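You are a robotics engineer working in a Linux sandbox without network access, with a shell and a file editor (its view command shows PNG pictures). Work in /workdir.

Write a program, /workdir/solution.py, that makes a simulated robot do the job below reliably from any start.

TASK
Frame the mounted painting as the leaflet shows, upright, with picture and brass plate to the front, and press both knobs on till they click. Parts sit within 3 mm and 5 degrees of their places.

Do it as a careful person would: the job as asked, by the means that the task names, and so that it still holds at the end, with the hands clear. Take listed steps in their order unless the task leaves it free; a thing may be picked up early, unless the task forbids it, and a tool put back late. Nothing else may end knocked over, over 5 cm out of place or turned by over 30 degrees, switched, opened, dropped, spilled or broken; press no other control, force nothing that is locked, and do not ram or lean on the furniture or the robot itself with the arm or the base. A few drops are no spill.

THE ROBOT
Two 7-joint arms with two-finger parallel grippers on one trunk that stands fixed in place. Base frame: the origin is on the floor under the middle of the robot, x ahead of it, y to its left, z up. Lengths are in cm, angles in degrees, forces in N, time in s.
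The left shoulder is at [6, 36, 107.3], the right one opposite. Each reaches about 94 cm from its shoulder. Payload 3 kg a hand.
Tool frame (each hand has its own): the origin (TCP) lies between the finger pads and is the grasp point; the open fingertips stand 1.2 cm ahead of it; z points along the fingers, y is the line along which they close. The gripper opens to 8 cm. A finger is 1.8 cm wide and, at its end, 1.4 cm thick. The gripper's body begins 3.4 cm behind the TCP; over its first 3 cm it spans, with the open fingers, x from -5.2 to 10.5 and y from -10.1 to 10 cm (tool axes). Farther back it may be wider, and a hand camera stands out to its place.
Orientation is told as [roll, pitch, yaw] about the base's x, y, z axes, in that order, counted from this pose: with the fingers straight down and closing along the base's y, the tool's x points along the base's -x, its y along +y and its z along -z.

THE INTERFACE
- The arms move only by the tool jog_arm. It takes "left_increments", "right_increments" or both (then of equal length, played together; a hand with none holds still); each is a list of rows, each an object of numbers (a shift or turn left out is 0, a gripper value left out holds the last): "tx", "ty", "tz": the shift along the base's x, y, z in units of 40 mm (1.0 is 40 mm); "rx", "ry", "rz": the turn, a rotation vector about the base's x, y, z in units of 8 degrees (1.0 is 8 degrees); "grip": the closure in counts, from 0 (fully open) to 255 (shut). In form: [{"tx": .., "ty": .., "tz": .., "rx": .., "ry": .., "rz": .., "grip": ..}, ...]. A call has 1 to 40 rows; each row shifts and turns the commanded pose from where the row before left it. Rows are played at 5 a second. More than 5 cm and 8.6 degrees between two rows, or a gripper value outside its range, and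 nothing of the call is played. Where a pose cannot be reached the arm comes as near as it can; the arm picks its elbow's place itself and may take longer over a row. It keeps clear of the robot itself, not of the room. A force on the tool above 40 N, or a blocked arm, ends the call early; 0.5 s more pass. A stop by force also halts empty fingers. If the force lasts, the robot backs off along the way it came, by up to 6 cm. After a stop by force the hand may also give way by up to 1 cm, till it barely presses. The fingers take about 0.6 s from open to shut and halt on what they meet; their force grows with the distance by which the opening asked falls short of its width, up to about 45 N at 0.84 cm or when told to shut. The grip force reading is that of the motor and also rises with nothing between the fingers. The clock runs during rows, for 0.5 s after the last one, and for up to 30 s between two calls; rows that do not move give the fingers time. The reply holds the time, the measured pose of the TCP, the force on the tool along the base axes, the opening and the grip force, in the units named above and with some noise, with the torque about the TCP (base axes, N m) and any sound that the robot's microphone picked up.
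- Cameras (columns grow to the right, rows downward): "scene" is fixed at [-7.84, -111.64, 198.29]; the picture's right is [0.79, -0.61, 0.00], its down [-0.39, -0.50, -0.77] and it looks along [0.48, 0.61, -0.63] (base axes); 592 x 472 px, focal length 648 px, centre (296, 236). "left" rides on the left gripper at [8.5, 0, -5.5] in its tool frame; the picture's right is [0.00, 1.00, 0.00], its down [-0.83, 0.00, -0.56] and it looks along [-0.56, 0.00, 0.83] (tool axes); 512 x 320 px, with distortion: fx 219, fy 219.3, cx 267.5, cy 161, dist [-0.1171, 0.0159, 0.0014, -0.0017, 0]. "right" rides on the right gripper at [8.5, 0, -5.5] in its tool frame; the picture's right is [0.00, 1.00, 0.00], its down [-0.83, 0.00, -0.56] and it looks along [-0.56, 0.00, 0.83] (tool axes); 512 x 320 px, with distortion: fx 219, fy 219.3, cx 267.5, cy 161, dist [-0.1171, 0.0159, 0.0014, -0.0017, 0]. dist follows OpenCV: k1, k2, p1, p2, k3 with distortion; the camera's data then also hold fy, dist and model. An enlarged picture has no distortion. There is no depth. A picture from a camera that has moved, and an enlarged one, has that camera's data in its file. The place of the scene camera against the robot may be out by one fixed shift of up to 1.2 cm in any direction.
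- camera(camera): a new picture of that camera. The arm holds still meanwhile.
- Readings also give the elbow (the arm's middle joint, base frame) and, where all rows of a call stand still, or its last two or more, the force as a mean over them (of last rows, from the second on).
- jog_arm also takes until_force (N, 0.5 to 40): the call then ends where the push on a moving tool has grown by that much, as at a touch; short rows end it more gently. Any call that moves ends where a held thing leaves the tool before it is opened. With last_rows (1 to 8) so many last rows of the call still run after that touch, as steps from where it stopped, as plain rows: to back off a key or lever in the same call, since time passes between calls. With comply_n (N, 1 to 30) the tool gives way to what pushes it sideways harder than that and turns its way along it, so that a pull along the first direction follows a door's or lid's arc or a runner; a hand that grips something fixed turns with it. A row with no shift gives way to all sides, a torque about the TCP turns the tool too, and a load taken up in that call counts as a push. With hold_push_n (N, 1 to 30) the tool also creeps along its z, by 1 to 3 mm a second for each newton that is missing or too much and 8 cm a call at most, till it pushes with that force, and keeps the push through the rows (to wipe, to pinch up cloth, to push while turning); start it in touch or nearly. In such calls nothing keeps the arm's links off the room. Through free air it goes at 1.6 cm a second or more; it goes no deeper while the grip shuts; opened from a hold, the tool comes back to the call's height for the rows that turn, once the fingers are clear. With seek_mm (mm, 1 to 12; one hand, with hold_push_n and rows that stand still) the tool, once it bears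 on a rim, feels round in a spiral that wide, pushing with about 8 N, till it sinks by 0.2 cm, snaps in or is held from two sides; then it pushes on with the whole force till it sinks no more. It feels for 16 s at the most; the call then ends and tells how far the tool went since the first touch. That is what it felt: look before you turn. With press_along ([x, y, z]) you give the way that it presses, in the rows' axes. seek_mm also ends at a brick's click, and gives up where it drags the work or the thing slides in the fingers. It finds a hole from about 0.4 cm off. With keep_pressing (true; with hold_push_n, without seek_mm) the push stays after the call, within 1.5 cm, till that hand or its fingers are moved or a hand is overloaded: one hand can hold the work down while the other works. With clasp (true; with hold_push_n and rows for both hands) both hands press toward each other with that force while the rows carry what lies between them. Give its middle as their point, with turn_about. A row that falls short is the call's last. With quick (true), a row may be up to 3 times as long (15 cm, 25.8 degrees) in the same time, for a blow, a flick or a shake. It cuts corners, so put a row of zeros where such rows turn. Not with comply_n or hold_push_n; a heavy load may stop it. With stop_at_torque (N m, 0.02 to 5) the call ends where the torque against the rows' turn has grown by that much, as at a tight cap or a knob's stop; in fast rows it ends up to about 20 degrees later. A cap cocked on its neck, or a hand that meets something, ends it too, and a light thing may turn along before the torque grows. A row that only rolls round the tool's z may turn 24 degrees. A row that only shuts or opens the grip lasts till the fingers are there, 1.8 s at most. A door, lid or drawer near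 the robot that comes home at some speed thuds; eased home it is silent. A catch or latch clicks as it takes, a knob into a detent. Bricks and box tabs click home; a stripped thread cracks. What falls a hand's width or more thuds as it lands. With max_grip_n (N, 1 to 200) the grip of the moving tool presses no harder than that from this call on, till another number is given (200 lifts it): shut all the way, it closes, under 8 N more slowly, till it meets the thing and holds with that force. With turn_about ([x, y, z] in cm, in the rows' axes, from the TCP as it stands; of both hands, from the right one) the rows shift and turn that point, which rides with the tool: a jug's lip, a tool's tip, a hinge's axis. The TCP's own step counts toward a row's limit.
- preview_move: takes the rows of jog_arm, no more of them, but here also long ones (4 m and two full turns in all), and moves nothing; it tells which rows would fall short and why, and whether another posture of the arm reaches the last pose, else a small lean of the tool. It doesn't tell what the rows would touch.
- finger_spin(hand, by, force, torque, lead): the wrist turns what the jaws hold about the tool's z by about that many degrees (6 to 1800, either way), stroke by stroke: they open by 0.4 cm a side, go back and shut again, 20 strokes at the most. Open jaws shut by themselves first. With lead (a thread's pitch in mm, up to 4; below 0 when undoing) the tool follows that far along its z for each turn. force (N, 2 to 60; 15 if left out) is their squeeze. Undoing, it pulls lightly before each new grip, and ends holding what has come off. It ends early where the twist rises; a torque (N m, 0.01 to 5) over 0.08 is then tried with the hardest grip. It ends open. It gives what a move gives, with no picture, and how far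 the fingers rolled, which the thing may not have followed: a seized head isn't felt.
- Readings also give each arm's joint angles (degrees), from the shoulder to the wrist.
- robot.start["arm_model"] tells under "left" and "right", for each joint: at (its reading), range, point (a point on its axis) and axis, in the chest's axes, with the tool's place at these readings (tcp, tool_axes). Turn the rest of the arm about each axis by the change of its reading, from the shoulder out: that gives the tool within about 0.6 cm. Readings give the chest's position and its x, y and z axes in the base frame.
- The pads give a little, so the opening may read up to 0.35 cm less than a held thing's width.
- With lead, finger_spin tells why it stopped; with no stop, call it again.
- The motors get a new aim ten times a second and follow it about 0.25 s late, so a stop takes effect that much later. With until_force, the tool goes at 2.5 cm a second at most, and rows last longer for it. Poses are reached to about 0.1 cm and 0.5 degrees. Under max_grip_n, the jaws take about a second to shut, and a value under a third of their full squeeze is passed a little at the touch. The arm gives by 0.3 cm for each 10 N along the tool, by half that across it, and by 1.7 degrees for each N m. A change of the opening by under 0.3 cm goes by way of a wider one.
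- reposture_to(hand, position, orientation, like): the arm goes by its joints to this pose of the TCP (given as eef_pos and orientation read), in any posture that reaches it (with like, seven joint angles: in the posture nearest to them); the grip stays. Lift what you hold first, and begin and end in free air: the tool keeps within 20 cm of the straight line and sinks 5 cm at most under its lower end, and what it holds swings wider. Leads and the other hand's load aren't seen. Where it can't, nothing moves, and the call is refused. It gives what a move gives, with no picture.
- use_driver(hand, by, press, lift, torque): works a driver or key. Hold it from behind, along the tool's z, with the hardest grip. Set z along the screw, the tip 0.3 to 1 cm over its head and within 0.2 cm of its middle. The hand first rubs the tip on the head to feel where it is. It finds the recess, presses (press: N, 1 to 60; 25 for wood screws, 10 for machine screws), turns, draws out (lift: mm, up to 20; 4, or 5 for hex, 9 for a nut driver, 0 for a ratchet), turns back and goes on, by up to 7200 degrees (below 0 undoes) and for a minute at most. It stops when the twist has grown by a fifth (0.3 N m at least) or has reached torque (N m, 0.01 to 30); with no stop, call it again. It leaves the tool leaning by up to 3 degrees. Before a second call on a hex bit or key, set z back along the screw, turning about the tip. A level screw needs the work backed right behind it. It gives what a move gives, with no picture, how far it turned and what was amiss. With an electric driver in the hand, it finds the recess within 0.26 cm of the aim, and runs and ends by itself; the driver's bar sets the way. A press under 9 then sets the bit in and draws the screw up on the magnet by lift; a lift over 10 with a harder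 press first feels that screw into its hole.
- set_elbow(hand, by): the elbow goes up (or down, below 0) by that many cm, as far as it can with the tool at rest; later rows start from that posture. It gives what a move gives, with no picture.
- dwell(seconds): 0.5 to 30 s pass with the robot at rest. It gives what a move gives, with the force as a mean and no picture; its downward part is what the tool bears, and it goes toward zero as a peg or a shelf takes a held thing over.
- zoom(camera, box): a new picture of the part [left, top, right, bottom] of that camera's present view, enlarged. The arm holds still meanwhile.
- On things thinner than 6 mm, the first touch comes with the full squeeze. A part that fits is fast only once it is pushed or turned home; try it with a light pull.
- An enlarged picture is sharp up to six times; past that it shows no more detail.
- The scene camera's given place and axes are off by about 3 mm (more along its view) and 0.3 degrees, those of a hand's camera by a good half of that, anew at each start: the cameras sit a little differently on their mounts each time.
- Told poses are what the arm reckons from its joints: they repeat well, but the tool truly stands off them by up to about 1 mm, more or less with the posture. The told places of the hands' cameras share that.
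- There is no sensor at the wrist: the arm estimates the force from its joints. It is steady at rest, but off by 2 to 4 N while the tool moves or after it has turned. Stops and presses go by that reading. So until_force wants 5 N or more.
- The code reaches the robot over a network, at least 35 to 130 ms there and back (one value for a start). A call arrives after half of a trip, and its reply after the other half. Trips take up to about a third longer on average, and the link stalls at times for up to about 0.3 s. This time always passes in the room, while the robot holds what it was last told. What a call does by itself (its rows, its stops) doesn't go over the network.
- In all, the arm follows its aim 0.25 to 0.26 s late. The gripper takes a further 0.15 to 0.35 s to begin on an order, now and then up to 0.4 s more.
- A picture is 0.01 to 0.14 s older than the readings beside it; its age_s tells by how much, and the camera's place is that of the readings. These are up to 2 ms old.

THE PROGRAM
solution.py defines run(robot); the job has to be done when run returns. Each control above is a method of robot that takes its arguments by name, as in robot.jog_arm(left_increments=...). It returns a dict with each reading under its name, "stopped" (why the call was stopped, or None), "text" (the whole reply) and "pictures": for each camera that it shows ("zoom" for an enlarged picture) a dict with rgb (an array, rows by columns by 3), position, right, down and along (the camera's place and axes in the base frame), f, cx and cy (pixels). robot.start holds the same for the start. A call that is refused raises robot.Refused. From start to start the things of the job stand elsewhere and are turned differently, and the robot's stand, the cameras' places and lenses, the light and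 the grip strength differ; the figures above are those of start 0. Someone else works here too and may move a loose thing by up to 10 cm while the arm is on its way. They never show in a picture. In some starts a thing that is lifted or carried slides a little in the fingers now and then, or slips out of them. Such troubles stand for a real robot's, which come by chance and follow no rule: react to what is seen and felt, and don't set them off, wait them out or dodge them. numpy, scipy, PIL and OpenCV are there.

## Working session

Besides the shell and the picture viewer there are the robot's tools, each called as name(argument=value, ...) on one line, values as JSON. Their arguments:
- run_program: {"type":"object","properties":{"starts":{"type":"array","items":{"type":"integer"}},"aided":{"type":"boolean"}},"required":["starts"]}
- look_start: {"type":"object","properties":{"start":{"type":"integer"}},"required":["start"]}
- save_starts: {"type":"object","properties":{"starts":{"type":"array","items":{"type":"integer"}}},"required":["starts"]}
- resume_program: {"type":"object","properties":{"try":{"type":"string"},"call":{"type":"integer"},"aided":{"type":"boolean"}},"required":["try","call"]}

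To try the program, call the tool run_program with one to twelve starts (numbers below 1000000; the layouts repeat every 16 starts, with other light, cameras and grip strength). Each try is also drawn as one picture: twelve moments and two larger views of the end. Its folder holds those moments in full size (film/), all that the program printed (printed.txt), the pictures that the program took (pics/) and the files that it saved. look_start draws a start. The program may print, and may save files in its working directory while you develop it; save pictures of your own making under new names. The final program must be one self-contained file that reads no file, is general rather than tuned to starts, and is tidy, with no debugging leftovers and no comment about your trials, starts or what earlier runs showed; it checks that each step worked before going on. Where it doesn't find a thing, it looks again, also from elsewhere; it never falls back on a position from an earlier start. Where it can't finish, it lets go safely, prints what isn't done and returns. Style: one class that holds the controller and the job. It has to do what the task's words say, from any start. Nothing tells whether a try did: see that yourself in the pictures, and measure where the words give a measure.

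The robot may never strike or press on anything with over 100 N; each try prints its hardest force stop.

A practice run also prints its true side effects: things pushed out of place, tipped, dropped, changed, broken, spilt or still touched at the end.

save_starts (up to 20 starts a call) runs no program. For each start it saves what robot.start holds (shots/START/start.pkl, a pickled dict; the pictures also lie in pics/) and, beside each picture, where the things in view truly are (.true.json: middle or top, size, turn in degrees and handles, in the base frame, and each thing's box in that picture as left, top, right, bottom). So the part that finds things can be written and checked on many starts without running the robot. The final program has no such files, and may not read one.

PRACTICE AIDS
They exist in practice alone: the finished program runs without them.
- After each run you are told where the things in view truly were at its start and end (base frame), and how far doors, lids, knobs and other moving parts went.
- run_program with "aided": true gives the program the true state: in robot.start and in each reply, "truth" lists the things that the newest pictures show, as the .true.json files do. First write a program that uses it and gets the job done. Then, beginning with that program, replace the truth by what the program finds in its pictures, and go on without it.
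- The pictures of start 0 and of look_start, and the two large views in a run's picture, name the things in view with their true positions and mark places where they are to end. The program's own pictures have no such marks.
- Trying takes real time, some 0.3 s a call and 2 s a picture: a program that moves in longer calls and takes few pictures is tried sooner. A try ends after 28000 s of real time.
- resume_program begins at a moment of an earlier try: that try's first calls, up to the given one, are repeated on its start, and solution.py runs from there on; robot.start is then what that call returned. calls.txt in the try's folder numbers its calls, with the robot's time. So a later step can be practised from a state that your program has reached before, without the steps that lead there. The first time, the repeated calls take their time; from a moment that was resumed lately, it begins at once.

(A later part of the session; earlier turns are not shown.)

```bash
cd /workdir/dev; sed -n 901,1350p ctl.py
```

```text
        opening = grasp_width(part.kind, grasps[0][0]) + 2.5
        for count in (400, 1200):
            poses, penalty = [], []
            for _ in range(count):
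                x, y, z = self.random.uniform((62, -16, 88), (76, 16, 114))
                lean, pitch, yaw = self.random.uniform((-10, -25, -40), (85, 25, 40))
                poses.append(placed(x, y, z, yaw) @ turn(X, -lean * SIDE[taker]) @ turn(Y, pitch)
                             @ turn(Z, 90 * self.random.integers(4)) @ inverse(SHAPES[part.kind].boxes[0][0]))
                penalty.append((z - 88) / 30 + max(0, 68 - x) / 8)
            tools = np.array(poses) @ inverse(part.in_hand)
            obstacles = self.obstacles(giver, other_arm=False)
            giving = self.plans(giver, np.stack([tools @ shift(0, 0, -5), tools], 1), self.hand_boxes(giver),
                                obstacles, penalty, margin=2.0, most=count // 2)[:60]
            taking = self.taking_plans(part, [poses[plan.index] for plan in giving], grasps, opening,
                                       penalty=[plan.cost for plan in giving]) if giving else []
            for take in taking:
                give = giving[take.index // len(grasps)]
                arms = self.whole_arm(giver, give.angles[0], 5) + self.whole_arm(giver, give.angles[1])
                if clearance(*arm_boxes(self.chain[taker], take.angles, self.hand_boxes(taker, opening)), arms).min() > 1.2:
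                    self.rest(taker)
                    self.travel(giver, give.angles[-1])
                    return
        raise RuntimeError(f"the hands find no way to pass the {part.kind}")

    # ------------------------------------------------------------ making room

    def free_grasps(self, part):
        """For each hand, the grasps with which a part can be moved about the table."""
        if is_fallen_sheet(part):
            grasps = edge_grasps()
        elif part.pose[2, 2] > 0.7:
            grasps = seating_grasps(part.kind) + leaning_grasps(part.kind)
        else:
            grasps = tumbling_grasps(part) if part.kind == "knob" else side_grasps(part.kind)
        return dict.fromkeys(HANDS, grasps + (rescuing_grasps(part) if part.kind == "knob" else []))

    def frame_room(self):
        """The space that the finished frame takes, with room for the hands that work on it."""
        return moved(self.plinth.pose if self.plinth.home else self.site, [box((-5, -11, -2), (5, 11, 23))])

    def slide_aside(self, sheet, keep_clear):
        """Slides a sheet with its block out of the given boxes if there is room; it is slid back when it is taken."""
        home, group = self.bound.get(sheet.kind, sheet.pose), self.group_of(sheet)
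        boxes, others = moved(inverse(sheet.pose), boxes_of(group)), boxes_of(self.but(group)) + self.unknown
        moves = sorted(itertools.product(range(-90, 91, 10), range(-24, 25, 2)), key=lambda m: abs(m[0]) / 6 + abs(m[1]))
        for swing, length in moves:
            end = sheet.pose @ turn(Z, swing) @ shift(length)
            if self.brink(corners_of(moved(end, boxes[1:]))).min() > 1 and box_clearance([end], boxes, keep_clear)[0] > 2.0 \
                    and box_clearance(sliding_way(sheet.pose, end, 0.3), boxes, others).min() > 0.8:
                self.bound[sheet.kind] = end
                try:
                    plan = self.pick_plan(sheet, self.free_grasps(sheet))
                    if plan:
                        self.grip(sheet, plan)
                        self.let_go(plan.hand, 2.5, 6.5)
                        self.match(sheet, [self.photo(plan.hand, corners_of(boxes_of(group)), 2.5)])
                        if not self.still_there(sheet, plan.hand):
                            raise RuntimeError(f"the {sheet.kind} didn't stay where it was slid to")
                        return
                finally:
                    self.bound[sheet.kind] = home

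    def free_places(self, part, attitude, keep_clear):
        """Poses outside the given boxes at which a part can be left, and a penalty for each."""
        if part.kind in GROOVE_X:
            slots = [block.pose @ placed(0, 0, SLOT_FLOOR, yaw) for block in self.loose() if block.kind == "block"
                     for yaw in (0, 180)]
            return np.reshape(slots, (-1, 4, 4)), np.zeros(len(slots))
        boxes = SHAPES[part.kind].boxes
        centre = (attitude @ boxes[0][0])[:3, 3]
        lying = shift(-centre[0], -centre[1], self.table_high[2] - corners_of(moved(attitude, boxes))[:, 2].min()) @ attitude
        spots = np.array(list(itertools.product(range(58, 86, 2), range(-72, 40, 2), (0, 20, -20, 45, -45, 90, -90))))
        poses = np.array([placed(x, y, 0, yaw) for x, y, yaw in spots]) @ lying
        corners = corners_of(boxes) @ poses[:, :3, :3].transpose(0, 2, 1) + poses[:, None, :3, 3]
        brink = self.brink(corners).min(1)
        room = box_clearance(poses, boxes, boxes_of(self.but([part])) + self.unknown + self.frame_room() + keep_clear)
        penalty = np.linalg.norm(spots[:, :2] - centre[:2], axis=1) / 25 + np.abs(spots[:, 2]) / 120
        penalty += np.maximum(spots[:, 0] - 76, 0) / 3
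        penalty += np.maximum(4 - room, 0) / 2 + np.maximum((9 if part.kind == "knob" else 4) - brink, 0) / 2
        good = (brink > 2) & (room > 1)
        return poses[good], penalty[good]

    def parking_plan(self, part, hand, grasp, keep_clear):
        """How a hand that holds a part with the grasp can put it down, or None. A fallen knob is turned up."""
        found = part.origin if part.holder else part.pose
        carried = self.hand_boxes(hand, grasp_width(part.kind, grasp) + 1.6, loaded=False)
        obstacles = self.obstacles(hand, [part], other_arm=False)
        for attitude in knob_attitudes(found, grasp) if part.kind == "knob" else [levelled(found)]:
            poses, penalty = self.free_places(part, attitude, keep_clear)
            if part.kind == "knob" and attitude[2, 2] < STANDS:
                tumbles = [plan for tumble, _ in tumbling_grasps(new_part("knob", attitude))[:2] for plan in self.plans(
                    hand, (poses @ tumble)[:, None], carried, obstacles + self.frame_room(), penalty)]
                penalty = penalty + 8
                for plan in tumbles:
                    penalty[plan.index] = min(penalty[plan.index], plan.cost)
            tools = poses @ grasp
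            routes = np.stack([tools, tools @ shift(0, 0, -6.5), shift(0, 0, 5) @ tools], 1)
            passing, barred = routes[:, -1].copy(), False
            for share in (0.25, 0.45, 0.65, 0.85):
                passing[:, :2, 3] = (1 - share) * (found @ grasp)[:2, 3] + share * tools[:, :2, 3]
                barred |= box_clearance(passing, carried, obstacles) < 1
            penalty = penalty + 2 * barred
            plans = (self.plans(hand, routes, carried, obstacles + self.frame_room(), penalty)
                     or self.plans(hand, routes, carried, obstacles, penalty + 5))
            if plans:
                return plans[0]
        return None

    def carrying_plans(self, part, keep_clear):
        """The plans for taking a part after which it can be put down outside the given boxes, the best first."""
        options = []
        for hand, grasps in self.free_grasps(part).items():
            plan = self.pick_plan(part, {hand: grasps})
            parking = plan and self.parking_plan(part, hand, plan.approach[0], keep_clear)
            if parking:
                options.append((plan.cost + parking.cost, hand, plan))
        return [option[2] for option in sorted(options)]

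    def park(self, part, keep_clear=(), waiting=()):
        """Moves a part to a free patch of the table outside the given boxes."""
        keep_clear, known = list(keep_clear), len(self.unknown)
        if part.holder is None:
            found = self.carrying_plans(part, keep_clear)
            if not found:
                self.make_way(part, self.free_grasps(part), waiting)
                found = self.carrying_plans(part, keep_clear) or self.carrying_plans(part, boxes_of([part]))
            if not found and self.work_free(part):
                raise RuntimeError(f"the {part.kind} lay in a tight place")
            self.pick(part, found[0] if found else None)
        hand, grasp = part.holder, inverse(part.in_hand)
        self.rest(OTHER[hand])
        for leeway in (1.1, 1.1, 1.8, 2.5, 3.5):
            plan = self.parking_plan(part, hand, grasp, keep_clear) or self.parking_plan(part, hand, grasp, [])
            if plan and self.set_down(part, plan, 1.1 if part.kind in GROOVE_X else leeway):
                break
        else:
            raise RuntimeError(f"there is no room for the {part.kind}")
        self.let_go(hand, back=6.5)
        part.pose = plan.route[0] @ inverse(grasp)
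        if part.kind in GROOVE_X:
            part.block = min(self.all_of("block"), key=lambda block: distance(block.pose, part.pose)[0])
        self.refind(part, [self.photo(hand, corners_of(boxes_of([part])), 3.5)], 2.5)
        if len(self.unknown) > known:
            raise RuntimeError("something lies where nothing was")

    def set_down(self, part, plan, leeway):
        """Lowers a held part onto the table, or a sheet into its slot, unless something is seen or felt there."""
        hand, goal = part.holder, plan.route[0]
        self.travel(hand, plan.angles[-1])
        taken = self.hand_boxes(hand, part.width + 1.6)
        clutter = [patch for patch in self.clutter([self.photo(hand)]) if box_clearance([goal], taken, [patch])[0] < 0.1]
        for aside in () if clutter else (0, 0.15, -0.15, 0.3, -0.3) if part.kind in GROOVE_X else (0,):
            if not self.glide(hand, shift(0, 0, 2.5) @ goal @ shift(0, aside, 0), step=0.5, until_force=9)["stopped"]:
                self.nudge(hand, -2.6 * Z, step=0.3, until_force=6)
            if self.tool(hand)[2, 3] < goal[2, 3] + leeway:
                return True
        self.unknown += clutter or moved(goal @ part.in_hand, SHAPES[part.kind].boxes)
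        self.glide(hand, plan.route[-1])
        return False

    def lay_down(self, part):
        """Lowers a held part where it is till it rests on something, and lets it go."""
        hand = part.holder
        height = corners_of(boxes_of([part]))[:, 2].min() - self.table_high[2]
        self.nudge(hand, -(height + 0.5) * Z, step=0.5, until_force=6)
        self.let_go(hand)

    def workplace(self):
        """Where the plinth is to stand: in reach of both hands and clear of the sheets."""
        height = self.plinth.pose[2, 3]
        places = [placed(x, y, height) for x in (62, 63, 64, 65) for y in range(-16, 2)]
        stands = boxes_of(self.all_of("block", "leaflet", *GROOVE_X))
        room = [box_clearance([between(self.plinth.pose, place, s) for s in np.linspace(0.3, 1, 8)],
                              SHAPES["plinth"].boxes, stands).min() for place in places]
        cost = [abs(p[0, 3] - 64) * 0.3 + abs(p[1, 3] + 6) * 0.3 + 2 * max(0, 2 - r) for p, r in zip(places, room)]
        return places[int(np.argmin(cost))]

    def place_plinth(self):
        """Clears the way, and slides the plinth to where both hands reach it."""
        plinth, place = self.plinth, self.site
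        way = [b for s in np.linspace(0, 1, 9) for b in moved(between(plinth.pose, place, s), SHAPES["plinth"].boxes)]
        frame, gone = self.frame_room(), self.frame + self.all_of(*GROOVE_X)
        for part in [part for part in self.all_of("rail") + self.all_of("post") + self.all_of("knob") if part.seat is None]:
            grasps = self.free_grasps(part) if part.kind == "post" else dict.fromkeys(HANDS, seating_grasps(part.kind))
            if (box_clearance([part.pose], SHAPES[part.kind].boxes, way)[0] < 0.8
                    or not self.pick_plan(part, grasps, way[-1:] if part.kind == "post" else frame, gone)):
                self.park(part, way)
        tips = [(placed(x, 0, 0, yaw), abs(x) / 3) for x in (0, -1.5) for yaw in (0, 180)]
        for _ in range(4):
            if np.greater(distance(plinth.pose, place), (1.8, 5)).any() and not any(
                    self.drag(plinth, stage, tips) if len(self.frame) == 1 else self.slide_frame(stage, self.frame)
                    for stage in [between(plinth.pose, place, share) for share in (1, 0.6, 0.3)]):
                raise RuntimeError("no hand can slide the plinth")
        plinth.home = True

    def freeing_places(self, part, group, moves):
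        """The places of a group's first member, reached by one of the moves, from which a hand can take the part."""
        start, middle = group[0].pose, middle_of(group[0])
        boxes, others = moved(inverse(start), boxes_of(group)), boxes_of(self.but(group)) + self.unknown
        for x, y, yaw in sorted(moves, key=lambda move: abs(move[0]) + abs(move[1]) + abs(move[2]) / 6):
            place = shift(x, y) @ about(middle, turn(Z, yaw)) @ start
            room = box_clearance([between(start, place, share) for share in np.linspace(0, 1, 12)], boxes, others)
            if room.min() > min(room[0] - 0.3, 0.8) and self.brink(corners_of(moved(place, boxes))).min() > 0:
                move_group(group, place @ inverse(start))
                found = is_fallen_sheet(part) or self.carrying_plans(part, [])
                move_group(group, start @ inverse(place))
                if found:
                    yield place

    def work_free(self, part):
        """Drags a post or the rail out of a tight place, or slides the frame away from a part; tells whether it did."""
        if part.kind in BARS and not is_propped(part):
            along, top = length_of(part), corners_of(boxes_of([part]))[:, 2].max()
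            back = inverse(part.pose) @ placed(*middle_of(part)[:2], top, np.degrees(np.arctan2(-along[0], along[1])))
            tips = [(back @ placed(0, y, 0, yaw), abs(y) / 4) for y in (0, 3, -3) for yaw in (0, 180)]
            places = self.freeing_places(part, [part], itertools.product(range(-12, 13, 4), range(-16, 17, 4), [0]))
            if any(self.drag(part, place, tips) for place in itertools.islice(places, 4)):
                return True
        if len(self.frame) == 1 or not self.pick_plan(part, self.free_grasps(part), ignore=self.frame):
            return False
        group = self.frame + [part] * bool(middle_of(part)[2] > self.plinth.pose[2, 3])
        places = self.freeing_places(part, group, itertools.product((-3, 1, 5), range(-20, 21, 5), (0, 90, -90)))
        return any(self.slide_frame(place, group) for place in places)

    def slide_frame(self, place, group):
        """Takes the frame from above and slides it to a place; tells whether a hand could do that."""
        way = [between(self.plinth.pose, place, share) @ inverse(self.plinth.pose) for share in np.linspace(1, 0, 7)]
        holds = [(bar, grasp, penalty) for bar in self.frame if bar.kind in BARS for grasp, penalty in seating_grasps(bar.kind)]
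        routes = [[way[0] @ bar.pose @ grasp @ shift(0, 0, -5)] + [motion @ bar.pose @ grasp for motion in way]
                  + [bar.pose @ grasp @ shift(0, 0, -5)] for bar, grasp, _ in holds]
        found = [plan for hand in HANDS for plan in self.plans(
            hand, routes, self.hand_boxes(hand, 6), self.obstacles(hand, group, other_arm=False), [hold[2] for hold in holds])
            if all(box_clearance([motion], boxes_of(group), self.whole_arm(hand, angles, 6))[0] > 0.05
                   for motion, angles in zip(way, plan.angles[1:]))]
        if not found:
            return False
        plan = min(found, key=lambda plan: plan.cost)
        hand, (bar, grasp, _) = plan.hand, holds[plan.index]
        self.rest(OTHER[hand])
        self.set_opening(hand, 6)
        self.travel(hand, plan.angles[-1])
        held = not self.glide(hand, plan.route[-2], step=0.5, until_force=7)["stopped"] and self.close_on(hand, bar, grasp)
        if held:
            start, self.plinth.home = self.tool(hand), False
            self.glide(hand, *plan.route[-3:0:-1], step=0.6)
            move_group(group, slid(self.plinth.pose, self.tool(hand) @ inverse(start)) @ inverse(self.plinth.pose))
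        self.let_go(hand, 6 - self.opening(hand))
        self.examine(self.plinth)
        if not held:
            raise RuntimeError("the fingers missed the frame")
        return True

    def drag(self, part, place, tips):
        """Slides a flat part to a place under two fingertips; tells whether a hand could do that.

        tips: frames on the part's top for the fingers, each with a penalty.
        """
        presses, penalty = [], []
        for (tip, cost), lean in itertools.product(tips, (0, 12, -12, 24, -24, 36, -36, 48, -48)):
            press = tip @ turn(Y, lean) @ DOWN
            lowest = corners_of(moved(inverse(tip) @ press, finger_boxes(8)))[:, 2].min()
            presses.append(tip @ shift(0, 0, -lowest) @ inverse(tip) @ press)
            penalty.append(cost + abs(lean) / 50 + 5 * (abs(lean) > 40))
        way = [between(part.pose, place, share) for share in np.linspace(0, 1, 5)]
        routes = [[shift(0, 0, 6) @ place @ press] + [pose @ press for pose in way[::-1]]
                  + [shift(0, 0, 7) @ part.pose @ press] for press in presses]
        found = [plan for hand in HANDS for plan in self.plans(
            hand, routes, self.hand_boxes(hand, 8), self.obstacles(hand, [part], other_arm=False), penalty, 0.1)]
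        if not found:
            return False
        plan = min(found, key=lambda plan: plan.cost)
        hand, press = plan.hand, presses[plan.index]
        self.rest(OTHER[hand])
        self.set_opening(hand, 8)
        self.travel(hand, plan.angles[-1])
        self.refind(part, [self.photo(hand)])
        self.glide(hand, shift(0, 0, 7) @ part.pose @ press)
        blocked = self.glide(hand, shift(0, 0, 1) @ part.pose @ press, step=0.5, until_force=9)["stopped"]
        if blocked or not self.still_there(part, hand) \
                or not self.nudge(hand, -1.8 * Z, step=0.25, until_force=6)["stopped"]:
            self.nudge(hand, 6 * Z)
            raise RuntimeError(f"the fingers missed the {part.kind}")
        self.nudge(hand, (0, 0, 0), hold=4, hold_push_n=12, press_along=[0, 0, -1])
        start, touch = part.pose, inverse(part.pose) @ self.tool(hand)
        self.glide(hand, *[between(start, place, share) @ touch for share in (0.25, 0.5, 0.75, 1)], step=0.7,
                   hold_push_n=12, press_along=[0, 0, -1])
        part.pose = slid(place, self.tool(hand) @ inverse(place @ touch))
        self.nudge(hand, 7 * Z)
        self.refind(part, [self.photo(hand)], 2.5)
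        return True

    def retrieve(self, sheet):
        """Picks up a fallen sheet by an edge. One that offers none is first dragged till it juts out over the table."""
        plan = self.pick_plan(sheet, self.free_grasps(sheet))
        if plan:
            self.pick(sheet, plan)
            grasps = [inverse(sheet.in_hand @ flip) for flip in SHEET_FLIPS[:1 if sheet.kind == "painting" else None]]
            grasp = min(grasps, key=lambda grasp: (not self.seating_plans(sheet, plan.hand, [(grasp, 0.0)]), grasp[2, 3]))
            sheet.pose, sheet.in_hand = self.tool(plan.hand) @ inverse(grasp), inverse(grasp)
        elif not self.drag_outward(sheet):
            away = np.sign(self.plinth.pose[1, 3] - middle_of(sheet)[1])
            places = self.freeing_places(sheet, self.frame, itertools.product((0, -3), (9 * away, -18 * away), [0]))
            if not (self.plinth.home and any(self.slide_frame(place, self.frame) for place in places)):
                raise RuntimeError(f"no hand can get at the {sheet.kind}")

    def way_outward(self, flat, outline, fixed, small):
        """Poses that lead a flat sheet round the fixed boxes, and if it can round the small ones, to the table's edge."""
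        (front, _), (_, left), start = self.table_low[:2], self.table_high[:2], (flat @ SHEET_MIDDLE)[:2, 3]
        spots = np.array(list(itertools.product(np.arange(front + 3.5, 98, 2), np.arange(left - 3.5, -72, -2), range(-90, 91, 15))))
        poses = np.array([placed(x, y, 0, yaw) for x, y, yaw in spots]) @ shift(*-start) @ flat
        room, spare = (box_clearance(poses, outline, boxes) for boxes in (fixed, small))
        toll = 1 + 3 * np.maximum(1.5 - room, 0) + 60 * np.maximum(-room, 0) + 2 * (spare < 0.5) + np.maximum(spots[:, 0] - 82, 0) / 3
        tree = KDTree(spots / (2, 2, 15))
        steps = csr_array(tree.sparse_distance_matrix(tree, 1.8)).multiply(toll[:, None])
        ends = np.nonzero((self.brink(spots) < 3.6) & (room > 1))[0]
        onward = dijkstra(steps, indices=ends, min_only=True, return_predecessors=True)[1]
        way = [tree.query(np.r_[start / 2, 0])[1]]
        while onward[way[-1]] >= 0:
            way.append(onward[way[-1]])
        return poses[way]

    def drag_outward(self, sheet):
        """Drags a lying sheet one straight leg further toward the table's edge; tells whether a hand could do that."""
        face = SHEET_MIDDLE @ turn(Y, 90 * np.sign(sheet.pose[2, 0]))
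        flat = shift(*middle_of(sheet)[:2], self.table_high[2] + 0.1) @ levelled(shift(-middle_of(sheet)) @ sheet.pose @ face) @ inverse(face)
        outline = [box((-9, -SHEET_WIDTH / 2, 0), (9, SHEET_WIDTH / 2, SHEET_HEIGHT))]
        small = [part for part in self.loose() if part.kind in PUSH and box_clearance([flat], outline, boxes_of([part]))[0] > 0]
        fixed = boxes_of(self.but(small + [sheet])) + self.unknown
        spots = ((7.7, 0, 0), (4, 0, 0), (0, 5.3, 90), (3, 5.3, 90), (-3, 5.3, 90), (4.4, 2, 45), (4.4, -2, -45))
        borders = [face @ turn(Z, end) @ placed(x, y, 0.1, yaw + back) for x, y, yaw in spots for end in (0, 180) for back in (0, 180)]
        heights = [(sheet.pose @ tip)[2, 3] - self.table_high[2] for tip in borders]
        way = self.way_outward(flat, outline, fixed, boxes_of(small))[1:] if abs(sheet.pose[2, 0]) > 0.8 else []
        for steps, place in reversed(list(enumerate(way))):
            leg = [between(flat @ SHEET_MIDDLE, place @ SHEET_MIDDLE, share) @ inverse(SHEET_MIDDLE) for share in np.linspace(0, 1, 16)]
            room = box_clearance(leg, outline, fixed)
            tips = [(tip, 3 * height) for tip, height in zip(borders, heights)
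                    if height < min(heights) + 1 and self.brink(apply(place @ tip, [5 * Y, -5 * Y])).min() > 0]
            if room[-1] > 0 and (steps == 0 or (room > np.minimum(np.maximum.accumulate(room), 0.7) - 0.5).all()):
                for part in small:
                    if box_clearance(leg, outline, boxes_of([part])).min() < 0.5:
                        self.park(part, [b for pose in leg for b in moved(pose, outline)])
                if self.drag(sheet, place, tips):
                    return True
        return False

    # ------------------------------------------------------------ putting together

    def seats(self, part):
        """The places still open for a part, as poses in the plinth's axes."""
        if part.kind in GROOVE_X:
            return [shift(GROOVE_X[part.kind], 0, 0)]
        if part.kind == "rail":
            return [placed(0, 0, POST_HEIGHT, yaw) for yaw in (0, 180)]
        taken = [other.seat[1, 3] for other in self.all_of(part.kind) if other.seat is not None]
        sides = [y for y in (SOCKET_Y, -SOCKET_Y) if y not in taken]
        if part.kind == "post":
            return [placed(0, y, 0, 180 * (y > 0)) for y in sides]
        return [placed(0, y, POST_HEIGHT + RAIL_HEIGHT, yaw) for y in sides for yaw in range(0, 360, 30)]

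    @staticmethod
    def stroke(part, grasp):
        """Heights over its seat at which a part begins to go in, and at which the hand lets it go."""
        if part.kind not in GROOVE_X:
            return {"post": TENON, "rail": DOWEL, "knob": DOWEL - RAIL_HEIGHT}[part.kind], 0.0
        fingertips = corners_of(moved(grasp, finger_boxes(1.5)))[:, 2].min()
        return POST_HEIGHT, max(0.0, SHEET_HEIGHT + 0.35 - fingertips)

    def seating_plans(self, part, hand, grasps):
        """How a hand that holds the part with one of the grasps could put it in its place."""
        options, routes = [], []
        for (grasp, penalty), seat in itertools.product(grasps, self.seats(part)):
            entry, release = self.stroke(part, grasp)
            tool = seat @ grasp
            if abs(tool[int(part.kind == "knob"), 1]) > 0.8 and tool[2, 2] < -0.85 and release < 4.8:
                askew = abs(tool[:3, 1] @ (-1, -0.27 * SIDE[hand], 0)) * (part.kind == "knob")
                options.append((grasp, seat, penalty + 3 * askew))
                heights = (release, (release + entry) / 2, entry + 3 + SAG * (part.kind in GROOVE_X))
                routes.append([self.plinth.pose @ shift(0, 0, height) @ tool for height in heights])
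        carried = self.hand_boxes(hand, grasp_width(part.kind, grasps[0][0]) + 1.2, loaded=False)
        found = self.plans(hand, routes, carried, self.obstacles(hand, [part], other_arm=False),
                           [option[2] for option in options], margin=0.05)
        for plan in found:
            plan.grasp, plan.seat, _ = options[plan.index]
        return found

    def fetch(self, part):
        """Gets a part into a hand that can seat it, and returns that hand's plan."""
        kind = part.kind
        proper = {hand: [(plan.grasp, plan.cost) for plan in self.seating_plans(part, hand, seating_grasps(kind))]
                  for hand in HANDS}
        for _ in range(8 if part.fell else 4):
            if is_fallen_sheet(part):
                self.retrieve(part)
            elif part.holder is None:
                passing = leaving_room(kind, side_grasps(kind), seating_grasps(kind)) if part.pose[2, 2] < 0.7 else []
                plan = self.make_way(part, {
                    hand: proper[hand] + leaving_room(kind, passing, proper[OTHER[hand]])
                    + [(grasp, penalty + 5) for grasp, penalty in passing] for hand in HANDS})
                if plan:
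                    self.pick(part, plan)
                else:
                    self.park(part, boxes_of([part]) if part.pose[2, 2] > 0.7 else [])
        for _ in range(4 if part.holder else 0):
            held = [(inverse(part.in_hand), 0.0)]
            found = self.seating_plans(part, part.holder, held)
            if found:
                return found[0]
            grasps = leaving_room(kind, proper[OTHER[part.holder]], held)
            if not grasps:
                grasps = leaving_room(kind, side_grasps(kind), held)
                grasps = leaving_room(kind, grasps, proper[part.holder]) or grasps
            self.hand_over(part, grasps or side_grasps(kind))
        raise RuntimeError(f"no hand can bring the {kind} to its place")

    def sight(self, part, seat, reach=2.7):
        """Measures a part that hangs over its place together with the frame; returns both cameras' views."""
        hand, entry = part.holder, self.stroke(part, inverse(part.in_hand))[0]
        width, tall = {"post": 3.5, "knob": 2.5}.get(part.kind, 8.5), part.kind not in ("rail", "knob")
        place = self.plinth.pose @ shift(seat[:3, 3] + Z * (entry if part.kind != "post" else 0))
        views = [self.photo(OTHER[hand], apply(place, corners_of([box((-1.6, -width, -4), (1.6, width, 5 + 4 * tall))]))),
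                 self.photo(hand, apply(place, corners_of([box((-3, -width, -2), (3, width, 4))])))]
        top = [self.photo(OTHER[hand], apply(part.pose, corners_of([box((-1, -width, 10), (1, width, 20))])))] if tall else []
        if not self.inspect_load(part, views + top, reach):
            raise RuntimeError(f"the {part.kind} can't be made out in the {hand} hand")
        tool, before = self.tool(hand), placed(*self.plinth.pose[:3, 3], yaw_of(self.plinth.pose))
        move_group(self.frame, before @ inverse(self.plinth.pose))
        matches = self.measure(views, [([part], tool, BETWEEN_PADS), (self.frame, before, STANDING)], (ARM_SLACK, 0))
        part.in_hand = squared(inverse(tool) @ part.pose)
        if matches[1][0] < 0.4:
            move_group(self.frame, before @ inverse(self.plinth.pose))
            raise RuntimeError("the frame is not where it was")
        return views

    def wedged(self, views, limit=0.33):
        """Whether the pictures show a post pushed aside, as it is by a sheet that has missed its groove."""
        posts = self.all_of("post")
        upright = [post.pose for post in posts]
        self.measure(views, [([post], post.pose, IN_SOCKET) for post in posts], reaches=(14, 10, 6, 4, 3))
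        leans = [apply(inverse(pose) @ post.pose, POST_HEIGHT * Z)[1] for pose, post in zip(upright, posts)]
        for pose, post in zip(upright, posts):
            post.pose = pose
        return min(leans) < -limit

    def present(self, part):
        """Holds a part over its place in view of the other hand's camera; returns that place."""
        for _ in range(3):
            plan = self.fetch(part)
            hand, helper, width = plan.hand, OTHER[plan.hand], 2 if part.kind in ("post", "knob") else 7
            self.rest(helper)
            self.travel(hand, plan.angles[-1])
```

```bash
cd /workdir/dev; sed -n 1351,1842p ctl.py
```

```text
            place = self.plinth.pose @ shift(plan.seat[:3, 3] + Z * self.stroke(part, plan.grasp)[0])
            swept = [(middle, half + 1) for angles in plan.angles for middle, half in self.whole_arm(hand, angles, 2)]
            toward, top = place[:3, :3] @ (-1, 0.2 * SIDE[helper], 0.6), 7
            if part.kind == "knob":
                gap = self.tool(hand)[:3, 0]
                toward, top = gap * np.sign(gap @ (-1, 0.5 * SIDE[helper], 0)) + 0.3 * Z, 4
            points = corners_of([box((-1, -width, -2), (1, width, top))])
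            if part.kind in GROOVE_X:
                points = np.r_[points, rectangle(0, width, 0, SHEET_HEIGHT + 1)[1:3], rectangle(0, width, 0, -4)[1:3]]
            self.look_at(helper, apply(place, points), toward, 26, 16, [part] + self.frame, swept)
            self.sight(part, plan.seat)
            if part.kind == "painting" and part.fell:
                self.find_picture(part, [self.photo(helper, corners_of(boxes_of([part])))])
            if distance(inverse(part.in_hand), plan.grasp)[1] < 6:
                return plan.seat
        raise RuntimeError(f"the {part.kind} keeps turning in the fingers")

    def height_over(self, part, seat):
        return (inverse(self.plinth.pose @ seat) @ part.pose)[2, 3]

    def over(self, part, seat, height, aside=(0.0, 0.0), tilt=0.0):
        """The tool's pose that holds a part at a height over its entry; a tilt lifts one of a sheet's corners."""
        entry = self.stroke(part, inverse(part.in_hand))[0]
        tilting = about(seat[:3, 3] + np.sign(tilt) * SHEET_WIDTH / 2 * Y, turn(X, -tilt))
        return self.plinth.pose @ shift(*aside, entry + height) @ tilting @ seat @ inverse(part.in_hand)

    def depth(self, part, seat):
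        """How far the highest corner of a part's foot has gone in."""
        middle, half = SHAPES[part.kind].boxes[0]
        foot = apply(inverse(self.plinth.pose @ seat) @ part.pose, rectangle(*half[:2], 0, 0))
        return self.stroke(part, inverse(part.in_hand))[0] - foot[:, 2].max()

    def close_in(self, part, seat):
        """Brings a part just over its entry and measures it there."""
        hand = part.holder
        for _ in range(3):
            if self.depth(part, seat) < -1.5:
                self.glide(hand, self.over(part, seat, -self.depth(part, seat)), step=1.0)
            if self.glide(hand, self.over(part, seat, 0.7), step=0.5, hold=1, until_force=8)["stopped"]:
                self.nudge(hand, 3 * Z)
                self.sight(part, seat)
                continue
            self.sight(part, seat)
            if abs(self.depth(part, seat) + 0.7) < 0.4:
                return
            self.nudge(hand, Z)
        raise RuntimeError(f"the {part.kind} can't be brought over its place")

    def try_entry(self, part, seat, aside):
        """Lowers a part a little way into its place, and tells whether it went in.

        A sheet goes in with one corner, slides to the floor of that groove, and is then set straight.
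        """
        hand, is_sheet = part.holder, part.kind in GROOVE_X
        side = SIDE[hand] * is_sheet
        tip = np.array([0, side * SHEET_WIDTH / 2, -TENON * (part.kind == "post")])
        self.settle(hand, self.over(part, seat, 0.6, aside - (0, 0.25 * side), 3.5 * side), apply(part.in_hand, tip))
        lowest = self.depth(part, seat) + SHEET_WIDTH * np.sin(np.radians(3.5)) * is_sheet
        stopped = self.nudge(hand, (lowest - (0.5 if is_sheet else 0.65)) * Z, step=0.1, until_force=6)["stopped"]
        if is_sheet and not stopped:
            way = ((-0.5, 0.17, 3.5), (-0.5, 0.17, 0), (-0.9, 0.1, 0))
            stopped = self.glide(hand, *[self.over(part, seat, height, (aside[0], y * side), tilt * side)
                                         for height, y, tilt in way], step=0.2, until_force=8)["stopped"]
        if part.kind not in ("post", "knob") and self.depth(part, seat) > 0.3 and self.wedged(self.sight(part, seat, 0.3)):
            return False
        return self.depth(part, seat) > (0.45 if stopped else 0.3)

    def start_in(self, part, seat):
        """Feels for the entry in a widening spiral, looking again in between."""
        compact = part.kind in ("post", "knob")
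        for k in range(16 if compact else 8):
            if k % 4 == 0 or not compact:
                self.close_in(part, seat)
            if self.try_entry(part, seat, 0.045 * np.sqrt(k) * np.array([np.cos(2.4 * k), np.sin(2.4 * k)])):
                return
            self.nudge(part.holder, (0.8 if compact else 2.0) * Z)
        raise RuntimeError(f"the {part.kind} won't go in")

    def push_home(self, part, seat):
        """Lowers a sheet as far as the fingers can go with it; presses any other part into its place."""
        hand, force = part.holder, PUSH.get(part.kind)
        if force:
            self.nudge(hand, -(self.height_over(part, seat) + 0.5 + 0.03 * force) * Z, step=0.15, until_force=force)
            return
        for _ in range(4):
            entry, release = self.stroke(part, inverse(part.in_hand))
            way = [self.over(part, seat, height) for height in (-self.depth(part, seat), release - entry)]
            self.glide(hand, *way, step=0.5, until_force=9)
            if self.wedged([self.photo(OTHER[hand], corners_of(boxes_of(self.all_of("post"))))], 0.55):
                break
            if self.height_over(part, seat) < release + 1.0:
                return
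            self.nudge(hand, 0.3 * Z)
            self.sight(part, seat, 0.3)
            if self.depth(part, seat) < 0.1:
                break
        raise RuntimeError(f"the {part.kind} jams in its grooves")

    def install(self, part):
        """Fetches a part, lines it up over its place, lowers it home and checks that it sits there."""
        seat = self.present(part)
        hand, self.clicked = part.holder, False
        try:
            self.start_in(part, seat)
            self.push_home(part, seat)
        except RuntimeError:
            if part.holder:
                self.nudge(hand, max(self.depth(part, seat) + 3, 0) * Z, step=0.8)
            if part.holder or self.depth(part, seat) < 0.3:
                raise
        self.let_go(hand, 1.2)
        self.variety = 0.0
        part.seat, self.parts = seat, self.but([part]) + [part]
        self.confirm(part, hand)

    def confirm(self, part, hand):
        """Makes sure that a part is in its seat, pressing it down if it isn't home yet."""
        quality, height = self.check_seat(part, HANDS)
        if quality < 0.6:
            self.rest(hand)
            self.look_at(OTHER[hand], corners_of(boxes_of([part])), (-0.7, 0.5 * SIDE[OTHER[hand]], 1), 26, 20, self.frame)
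            quality, height = self.check_seat(part, [OTHER[hand]])
        if quality < 0.6:
            self.parts = self.but([part])
            raise RuntimeError(f"the {part.kind} is not in its place")
        part.pose = self.plinth.pose @ shift(0, 0, height) @ part.seat
        part.home = height < 0.25 and (self.clicked or part.kind != "knob")
        if not part.home:
            self.press(part)

    def check_seat(self, part, hands):
        """How well the cameras, from where they are, show a part over its seat, and how high it stands there."""
        part.pose = self.plinth.pose @ part.seat
        views = [self.photo(hand, corners_of(boxes_of([part])), 3.0) for hand in hands]
        self.measure(views, [([other for other in self.frame if other is not part], self.plinth.pose, STANDING)], ARM_SLACK)
        part.pose = self.plinth.pose @ part.seat
        lifts = np.array([shift(0, 0, z) for z in np.arange(0, self.stroke(part, np.eye(4))[0], 0.1)])
        return self.best_fit(part, views, lifts, part.pose, SEATED, 3), self.height_over(part, part.seat)

    def press(self, part):
        """Presses with shut fingers on the top of a part that stands in its seat but isn't home."""
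        top = corners_of(SHAPES[part.kind].boxes)[:, 2].max()
        presses = [self.plinth.pose @ shift(part.seat[:3, 3]) @ top_grasp(top + 1.2, yaw) for yaw in range(0, 360, 90)]
        height = max(self.height_over(part, part.seat), 4.8 * (part.kind in GROOVE_X))
        routes = [[shift(0, 0, z) @ press for z in (0.3, height + 3)] for press in presses]
        found = [plan for hand in HANDS for plan in self.plans(
            hand, routes, self.hand_boxes(hand, 0), self.obstacles(hand, [part], other_arm=False), margin=0.05)]
        if not found:
            raise RuntimeError(f"no hand can press on the {part.kind}")
        plan = min(found, key=lambda plan: plan.cost)
        hand, force = plan.hand, PUSH.get(part.kind, 10) + 4
        self.rest(OTHER[hand])
        self.set_opening(hand, 0)
        self.travel(hand, plan.angles[-1])
        self.clicked = False
        self.nudge(hand, -(height + 3.5 + 0.03 * force) * Z, step=0.2, until_force=force)
        self.nudge(hand, Z)
        self.nudge(hand, -1.6 * Z, step=0.15, until_force=6)
        height = self.tool(hand)[2, 3] - presses[plan.index][2, 3]
        self.nudge(hand, 4 * Z)
        part.pose, part.home = self.plinth.pose @ shift(0, 0, max(height, 0)) @ part.seat, height < 0.3
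        if not part.home:
            raise RuntimeError(f"the {part.kind} won't go home")

    def undone(self):
        """The parts that are not home yet, in the leaflet's order."""
        return [kind for kind in ORDER for _ in range(KIT.get(kind, 1) - sum(part.home for part in self.all_of(kind)))]

    def take_stock(self):
        """Finds the parts, puts down what isn't needed yet, and lifts off what lies on something else."""
        self.survey()
        if not self.all_of("plinth"):
            raise RuntimeError("the plinth is nowhere to be seen")
        if self.plinth.home and np.greater(distance(self.plinth.pose, self.site), (6, 12)).any():
            self.plinth.home = False
        if not self.plinth.home:
            self.site = self.workplace()
        for part in self.held():
            if part.kind != self.undone()[0] or not self.plinth.home:
                self.park(part)
        for part in sorted(self.loose(), key=lambda part: not is_propped(part)):
            if (part.kind in ("plinth", *PUSH) or is_fallen_sheet(part)) and not (part.examined or part.home or self.held()):
                self.examine(part)
            if is_propped(part) and not self.held():
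                self.park(part, boxes_of([part]))
                raise RuntimeError(f"the {part.kind} lay on something")

    def work(self):
        self.take_stock()
        if (len(self.frame) == 1 or not self.plinth.home) and not self.held():
            self.place_plinth()
        while self.undone():
            kind = self.undone()[0]
            waiting = [part for part in self.all_of(kind) if not part.home]
            if not waiting:
                raise RuntimeError(f"the {kind} is nowhere to be seen")
            part = max(waiting, key=lambda part: (part.seat is not None, part.holder is not None, part.pose[1, 3]))
            (self.install if part.seat is None else self.press)(part)
        self.look_over()

    def look_over(self):
        """Looks at the finished frame from the front: picture and plate have to show, and the knobs to be down."""
        self.rest("left")
        points = corners_of(boxes_of(self.frame))
        self.look_at("right", points, self.plinth.pose[:3, :3] @ (-1, -0.25, 0.5), 26, 16, self.frame)
        views, painting = [self.photo("right", points)], self.all_of("painting")[0]
        shown = {"picture": max(self.shares(views, "paint", painting.pose, WINDOW), default=0) > 0.03,
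                 "brass plate": max(self.shares(views, "brass", self.plinth.pose, PLATE), default=0) > 0.2}
        self.faults = [f"the {thing} doesn't show at the front" for thing in shown if not shown[thing]]
        for knob in self.all_of("knob"):
            self.clicked = True
            self.confirm(knob, "left")

    def attempt(self, step, *arguments):
        """Runs a step and tells whether it worked. When a trouble comes again, other plans are favoured."""
        try:
            step(*arguments)
            return True
        except (RuntimeError, self.robot.Refused) as trouble:
            self.report(trouble)
            self.variety, self.trouble = (self.variety + 1.5) * (str(trouble) == self.trouble), str(trouble)
            return False

    def run(self):
        for hand in HANDS:
            self.attempt(self.calibrate, hand)
        setbacks, fewest = 0, len(self.undone())
        while setbacks < SETBACKS and not self.attempt(self.work):
            setbacks, fewest = (setbacks + 1) * (len(self.undone()) >= fewest), min(fewest, len(self.undone()))
        for step in (self.park, self.park, self.lay_down):
            for part in self.held():
                self.attempt(step, part)
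        for hand in HANDS * 2:
            self.attempt(self.rest, hand)
        faults = [f"the {kind} is not in its place" for kind in self.undone()] + self.faults
        print(f"Not done: {'; '.join(faults)}." if faults else "The painting is framed.")

    def report(self, trouble):
        print(f"Setback: {trouble}.")

    def mask(self, view, what="table"):
        """1 where the picture shows the bare table top (or brass, or brown board), 0 elsewhere."""
        green, yellow = np.moveaxis(view.tint - self.table_tint[view.camera], -1, 0)
        if what == "brass":
            return np.float32((yellow > 0.3) & (yellow > -1.3 * green))
        if what == "brown":
            return np.float32(green < -0.36)
        if what == "leaves":
            return np.float32(green > 0.1)
        if what == "paint":
            return np.float32((green > 0.1) | (yellow < -0.45) | (yellow > 0.4))
        green = green + 0.4 * np.minimum(yellow, 0) - 0.4 * np.maximum(yellow - 0.25, 0)
        return np.float32(np.clip((green + 0.15) / 0.07, 0, 1) * (view.rgb[..., 0] < 243))

    def shares(self, views, what, pose, points):
        """For each view that faces a part's front (-x), the share of its points that show a colour."""
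        points, found = apply(pose, points).reshape(-1, 3), []
        for view in views:
            values, shown = look_up(view, self.mask(view, what), points)
            if shown.mean() > 0.5 and unit(points.mean(0) - view.pose[:3, 3]) @ pose[:3, 0] > 0.25:
                found.append(float(values[shown].mean()))
        return found

    def colour_share(self, views, what, points):
        """The share of the points that show a colour, in the views that have them in the picture."""
        looks = [look_up(view, self.mask(view, what), points) for view in views]
        return float(np.median([values[shown].mean() for values, shown in looks if shown.mean() > 0.5] or [0]))

    def map_table(self, views):
        """Finds the table's colour and edges; returns a plan of it and how covered its cells are."""
        middle = lattice(shift(75, -12, self.table_high[2]), (18, 50, 0), 1.0).reshape(-1, 3)
        for hand in {view.camera for view in views} - set(self.table_tint):
            tints = [look_up(view, view.tint, middle) for view in views if view.camera == hand]
            self.table_tint[hand] = np.median(np.concatenate([tint[shown] for tint, shown in tints]), 0)
        plan = lattice(shift(82, -15, self.table_high[2] + 0.9), (34, 68, 0), CELL)[:, :, 0]
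        looks = [look_up(view, self.mask(view), plan) for view in views]
        count = sum(shown.astype(int) for _, shown in looks)
        bare = np.minimum(sum(values * shown for values, shown in looks) / np.clip(count / 3, 1, 1.5), 1)
        xs, ys = plan[bare.mean(1) > 0.3, 0, 0], plan[0, bare.mean(0) > 0.3, 1]
        if not self.parts:
            self.table_low[:2], self.table_high[1] = (xs[0] - 1.3, ys[0] - 1.3), ys[-1] + 1.3
        return plan, np.float32((1 - bare) * (self.brink(plan) > 1.3) * (count > 0))

    def unexplained(self, views, plan, covered, known):
        """The covered cells that the pictures show and that none of the known parts accounts for."""
        covered, cells = covered.copy(), covered > 0.1
        witnesses = sum(look_up(view, view.tint, plan[cells])[1]
                        & ~hidden(view.pose[:3, 3], plan[cells], boxes_of(known) + view.robot, 0.3) for view in views)
        covered[cells] *= witnesses >= min(2, len(views))
        return covered

    def clutter(self, views, border=0.5, height=4.5):
        """Boxes on the patches of the table that something unknown covers."""
        plan, covered = self.map_table(views)
        patches = np.uint8(self.unexplained(views, plan, covered, self.parts) > 0.6)
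        patches = cv2.morphologyEx(patches, cv2.MORPH_OPEN, np.ones((5, 5)))
        outlines = cv2.findContours(patches, cv2.RETR_EXTERNAL, cv2.CHAIN_APPROX_SIMPLE)[0]
        rectangles = [cv2.minAreaRect(np.float32(plan[line[:, 0, 1], line[:, 0, 0], :2])) for line in outlines]
        return [(placed(*middle, self.table_high[2], yaw), np.r_[np.array(size) / 2 + border, height])
                for middle, size, yaw in rectangles]

    def locate(self, part, views, plan, covered, propped=False):
        """Lays a part where it best explains the covered cells; returns how well it fits there."""
        group, results = self.group_of(part), [(0.0, part.pose)]
        covered = self.unexplained(views, plan, covered, [other for other in self.but(group) if other.kind != "pane"])
        if part.kind == "knob":
            for spot in self.knob_spots(views, plan, covered):
                part.pose = shift(spot)
                results.append((self.match_knob(part, views, 1.0), part.pose))
                if results[-1][0] > 0.9:
                    break
        else:
            yaws = range(-45, 46, 2) if part.kind == "leaflet" else range(-90, 90, 3)
            trials = [(*footprint(plan, covered, size, yaws), rest) for rest, size in resting_poses(part.kind)]
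            for score, spot, rest in trials:
                if score > (-1.3 if propped else max(-0.7, max(trial[0] for trial in trials) - 0.15)):
                    move_group(group, shift(0, 0, self.table_high[2]) @ spot @ rest @ inverse(part.pose))
                    results.append((self.match_propped(part, views) if propped else self.match(part, views, 1.0, 3), part.pose))
        quality, pose = max(results, key=lambda result: result[0])
        move_group(group, pose @ inverse(part.pose))
        return quality

    def knob_spots(self, views, plan, covered):
        """Where a knob may be: at small covered patches of the table, or where brass shows on top of another part."""
        for _ in range(6):
            score, spot = footprint(plan, covered, np.array([1.5, 1.5]), [0])
            covered = covered * (np.linalg.norm(plan[..., :2] - spot[:2, 3], axis=-1) > 2.5)
            if score > -0.7:
                yield spot[:3, 3]
        spots = self.ground(plan)
        raised, brass = spots[..., 2] > self.table_high[2], np.zeros(covered.shape)
        points, witnesses = spots[raised] + KNOB_HEIGHT / 2 * Z, 0
        for view in views:
            values, shown = look_up(view, self.mask(view, "brass"), points)
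            shown &= ~hidden(view.pose[:3, 3], points, boxes_of(self.parts) + view.robot, 0.1)
            brass[raised] += values * shown
            witnesses += shown
        brass[raised] /= np.maximum(witnesses, 2)
        score = cv2.blur(brass, (5, 5)) - cv2.blur(brass, (17, 17))
        for _ in range(3):
            spot = spots.reshape(-1, 3)[score.argmax()]
            if score.max() > 0.25:
                yield spot
            score *= np.linalg.norm(spots - spot, axis=-1) > 2.5

    def find_one(self, kinds, views, plan, covered):
        """Adds the missing part of one of the kinds that the pictures show best; tells whether there was one."""
        trials = []
        for propped in (False, True):
            for kind in kinds:
                if len(self.all_of(kind)) < KIT[kind] and (kind in BARS or not propped):
                    part = new_part(kind, np.eye(4))
                    trials.append((self.locate(part, views, plan, covered, propped) - 0.05 * propped, part))
            quality, part = max(trials, key=lambda trial: trial[0], default=(0, None))
            if quality > 0.6:
                break
        if quality <= (0.2 if "knob" in kinds else 0):
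            return False
        self.parts.append(part)
        if part.kind == "plinth" and max(self.shares(views, "brass", part.pose, PLATE), default=0) < 0.2:
            part.pose = part.pose @ turn(Z, 180)
        return True

    def name_sheet(self, pose, views):
        """How unlike each of the four sheets the one at this pose looks."""
        def both_sides(what, points):
            return self.shares(views, what, pose, points) + self.shares(views, what, pose @ turn(Z, 180), points) or [0.5]

        clear, edge = (min(0.7 * np.percentile(both_sides("table", points), [50, 100]).sum(), 1) for points in (WINDOW, BORDER))
        brown = np.median(both_sides("brown", WINDOW))
        return {"board": clear + edge + 1 - brown, "painting": clear + edge + brown,
                "mount": 1 - clear + edge, "pane": 2 - clear - edge}

    def stock_blocks(self, views):
        """Tells from the pictures which of the missing sheets stands in which block."""
        trials = []
        for block in [part for part in self.loose() if part.kind == "block"]:
            if any(not self.all_of(kind) for kind in GROOVE_X):
                sheet = new_part("pane", block.pose @ shift(0, 0, SLOT_FLOOR))
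                sheet.block = block
                self.match(sheet, views, 0.75, 4.5)
                if self.measure(views, [([sheet], sheet.pose, IN_SLOT)])[0][0] > 0.5:
                    trials += [(cost, kind, sheet) for kind, cost in self.name_sheet(sheet.pose, views).items()]
        for cost, kind, sheet in sorted(trials, key=lambda trial: trial[0]):
            if cost < 1.0 and not self.all_of(kind) and not any(part is sheet for part in self.parts):
                sheet.kind = kind
                self.parts.append(sheet)
                if sheet.pose[:3, 0] @ self.facing.get(kind, X) < 0:
                    sheet.pose = sheet.pose @ turn(Z, 180)
                if kind == "painting" and max(self.shares(views, "paint", sheet.pose, WINDOW), default=1) < 0.03:
                    sheet.pose = sheet.pose @ turn(Z, 180)

    def find_fallen(self, kinds, views):
        """Adds one of the missing sheets if the pictures show it lying on the table or leaning at the frame."""
        sheet, middle = new_part("pane", np.eye(4)), middle_of(self.plinth)
        table = [box(self.table_low + 2, self.table_high - (2, 2, 0.4))]
        for low, high, masked in ((self.table_low, (105, self.table_high[1]), self.parts),
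                                  (middle - 12, middle + 12, self.but(self.frame))):
            masks = [silhouette(view, table) * (1 - silhouette(view, boxes_of(masked) + view.robot)) for view in views]
            for view, mask in zip(views, masks):
                for pixel in project(view, edge_points(view, self.frame, [], 2.0)[0]):
                    cv2.circle(mask, pixel.round().astype(int).tolist(), 3, 0, -1)
            trials = []
            for pose in likely_sheets(views, masks, low, high, self.table_high[2], boxes_of(self.frame), self.random):
                sheet.pose, sheet.kind = pose, min(kinds, key=self.name_sheet(pose, views).get)
                trials.append((self.match(sheet, views, 0.25, 1.5), sheet.pose, sheet.kind))
            quality, sheet.pose, sheet.kind = max(trials, key=lambda trial: trial[0])
            if quality > 0.7:
                sheet.fell = True
                self.parts.append(sheet)
                self.bound.pop(sheet.kind, None)
                return

    def read_table(self, views):
        """Checks the known parts against the pictures, and looks for those that are missing."""
        plan, covered = self.map_table(views)
        self.facing.update({sheet.kind: sheet.pose[:3, 0] for sheet in self.all_of(*GROOVE_X)})
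        if self.facing and self.all_of("plinth") and not self.held():
            self.stock_blocks(views)
            lost = [kind for kind in self.facing if not self.all_of(kind)]
            if lost:
                self.find_fallen(lost, views)
        for part in self.loose():
            before, group = part.pose, self.group_of(part)
            quality = self.match(part, views, 0.5, 0)
            if part.kind == "plinth" and quality < 0.45:
                if self.locate(part, views, plan, covered) < quality + 0.15:
                    move_group(group, before @ inverse(part.pose))
            elif self.held():
                move_group(group, before @ inverse(part.pose))
            elif quality < (0.75 if part.kind in BARS else 0.3):
                self.parts = self.but(group)
        if self.held():
            return
        for kinds in (["leaflet"], ["plinth"], ["block"], BARS, ["knob"]):
            if "knob" in kinds:
                self.measure(views, [self.body(part) for part in self.loose()], ARM_SLACK)
            while self.find_one(kinds, views, plan, covered):
                pass
            if "block" in kinds:
                self.stock_blocks(views)
        for part in self.loose():
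            if self.match(part, views, 0, 0) < 0.55 and not any(member.home for member in self.group_of(part)):
                self.parts = self.but(self.group_of(part))

    def loose(self):
        """One part of each group that stands on the table by itself."""
        return [part for part in self.parts if part.holder is None and part.seat is None
                and not any(other.block is part for other in self.parts)]

    def survey(self):
        """Looks over the whole table from several sides, and again from elsewhere if something is missing."""
        for spread in (0, 6, 9):
            views = self.survey_views(spread)
            self.read_table(views)
            if self.held() or len(self.parts) == sum(KIT.values()) + len(GROOVE_X):
                return
        upright = len(self.all_of("block")) < KIT["block"]
        self.unknown = self.clutter(views, 2.5, SHEET_HEIGHT + 1) if upright else self.clutter(views)

    def survey_views(self, spread=0):
        views, free = [], [hand for hand in HANDS if self.load(hand) is None]
        for hand in free if self.parts else ():
            self.rest(hand)
        self.unknown = [box((53, -90, 70), (130, 50, 99)), box((95, -90, 70), (130, 50, 110))]
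        try:
            for hand in free:
                for eye, middle in SURVEY[hand]:
                    patch = corners_of([box((54, middle - 30, 75), (100, middle + 30, 75.1))])
                    toward = eye - patch.mean(0) + self.random.uniform(-spread, spread, 3) * [1, 2, 0]
                    self.look_at(hand, patch, toward, np.linalg.norm(toward), 6)
                    views.append(self.photo(hand, patch, 3))
                self.rest(hand)
        finally:
            self.unknown = []
        return views


ORDER = ("post", "board", "painting", "mount", "pane", "rail", "knob")
SETBACKS = 12
KIT = {"leaflet": 1, "plinth": 1, "block": 4, "rail": 1, "post": 2, "knob": 2}
WINDOW = lattice(shift(0, 0, 10), (0, 3, 4.5), 0.3)
LEAVES = lattice(shift(0, 0, 5.5), (0, 2.5, 1.8), 0.2)
BORDER = np.concatenate([lattice(shift(0, y, 11), (0, 0, 5), 0.3) for y in (-5.6, 5.6)])
GROOVED_FACE = lattice(shift(0, 1.1, 13), (1.25, 0, 4), 0.05)[:, 0, ::5]
PLATE = lattice(shift(-4, 0, -1.2), (0, 2, 0.3), 0.25)
SURVEY = {"left": [((72, 0, 122), -2), ((66, 30, 120), 8), ((48, 14, 116), 4)],
          "right": [((52, -22, 118), -24), ((74, -26, 122), -28), ((64, -62, 118), -42)]}


def run(robot):
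    Framer(robot).run()
```

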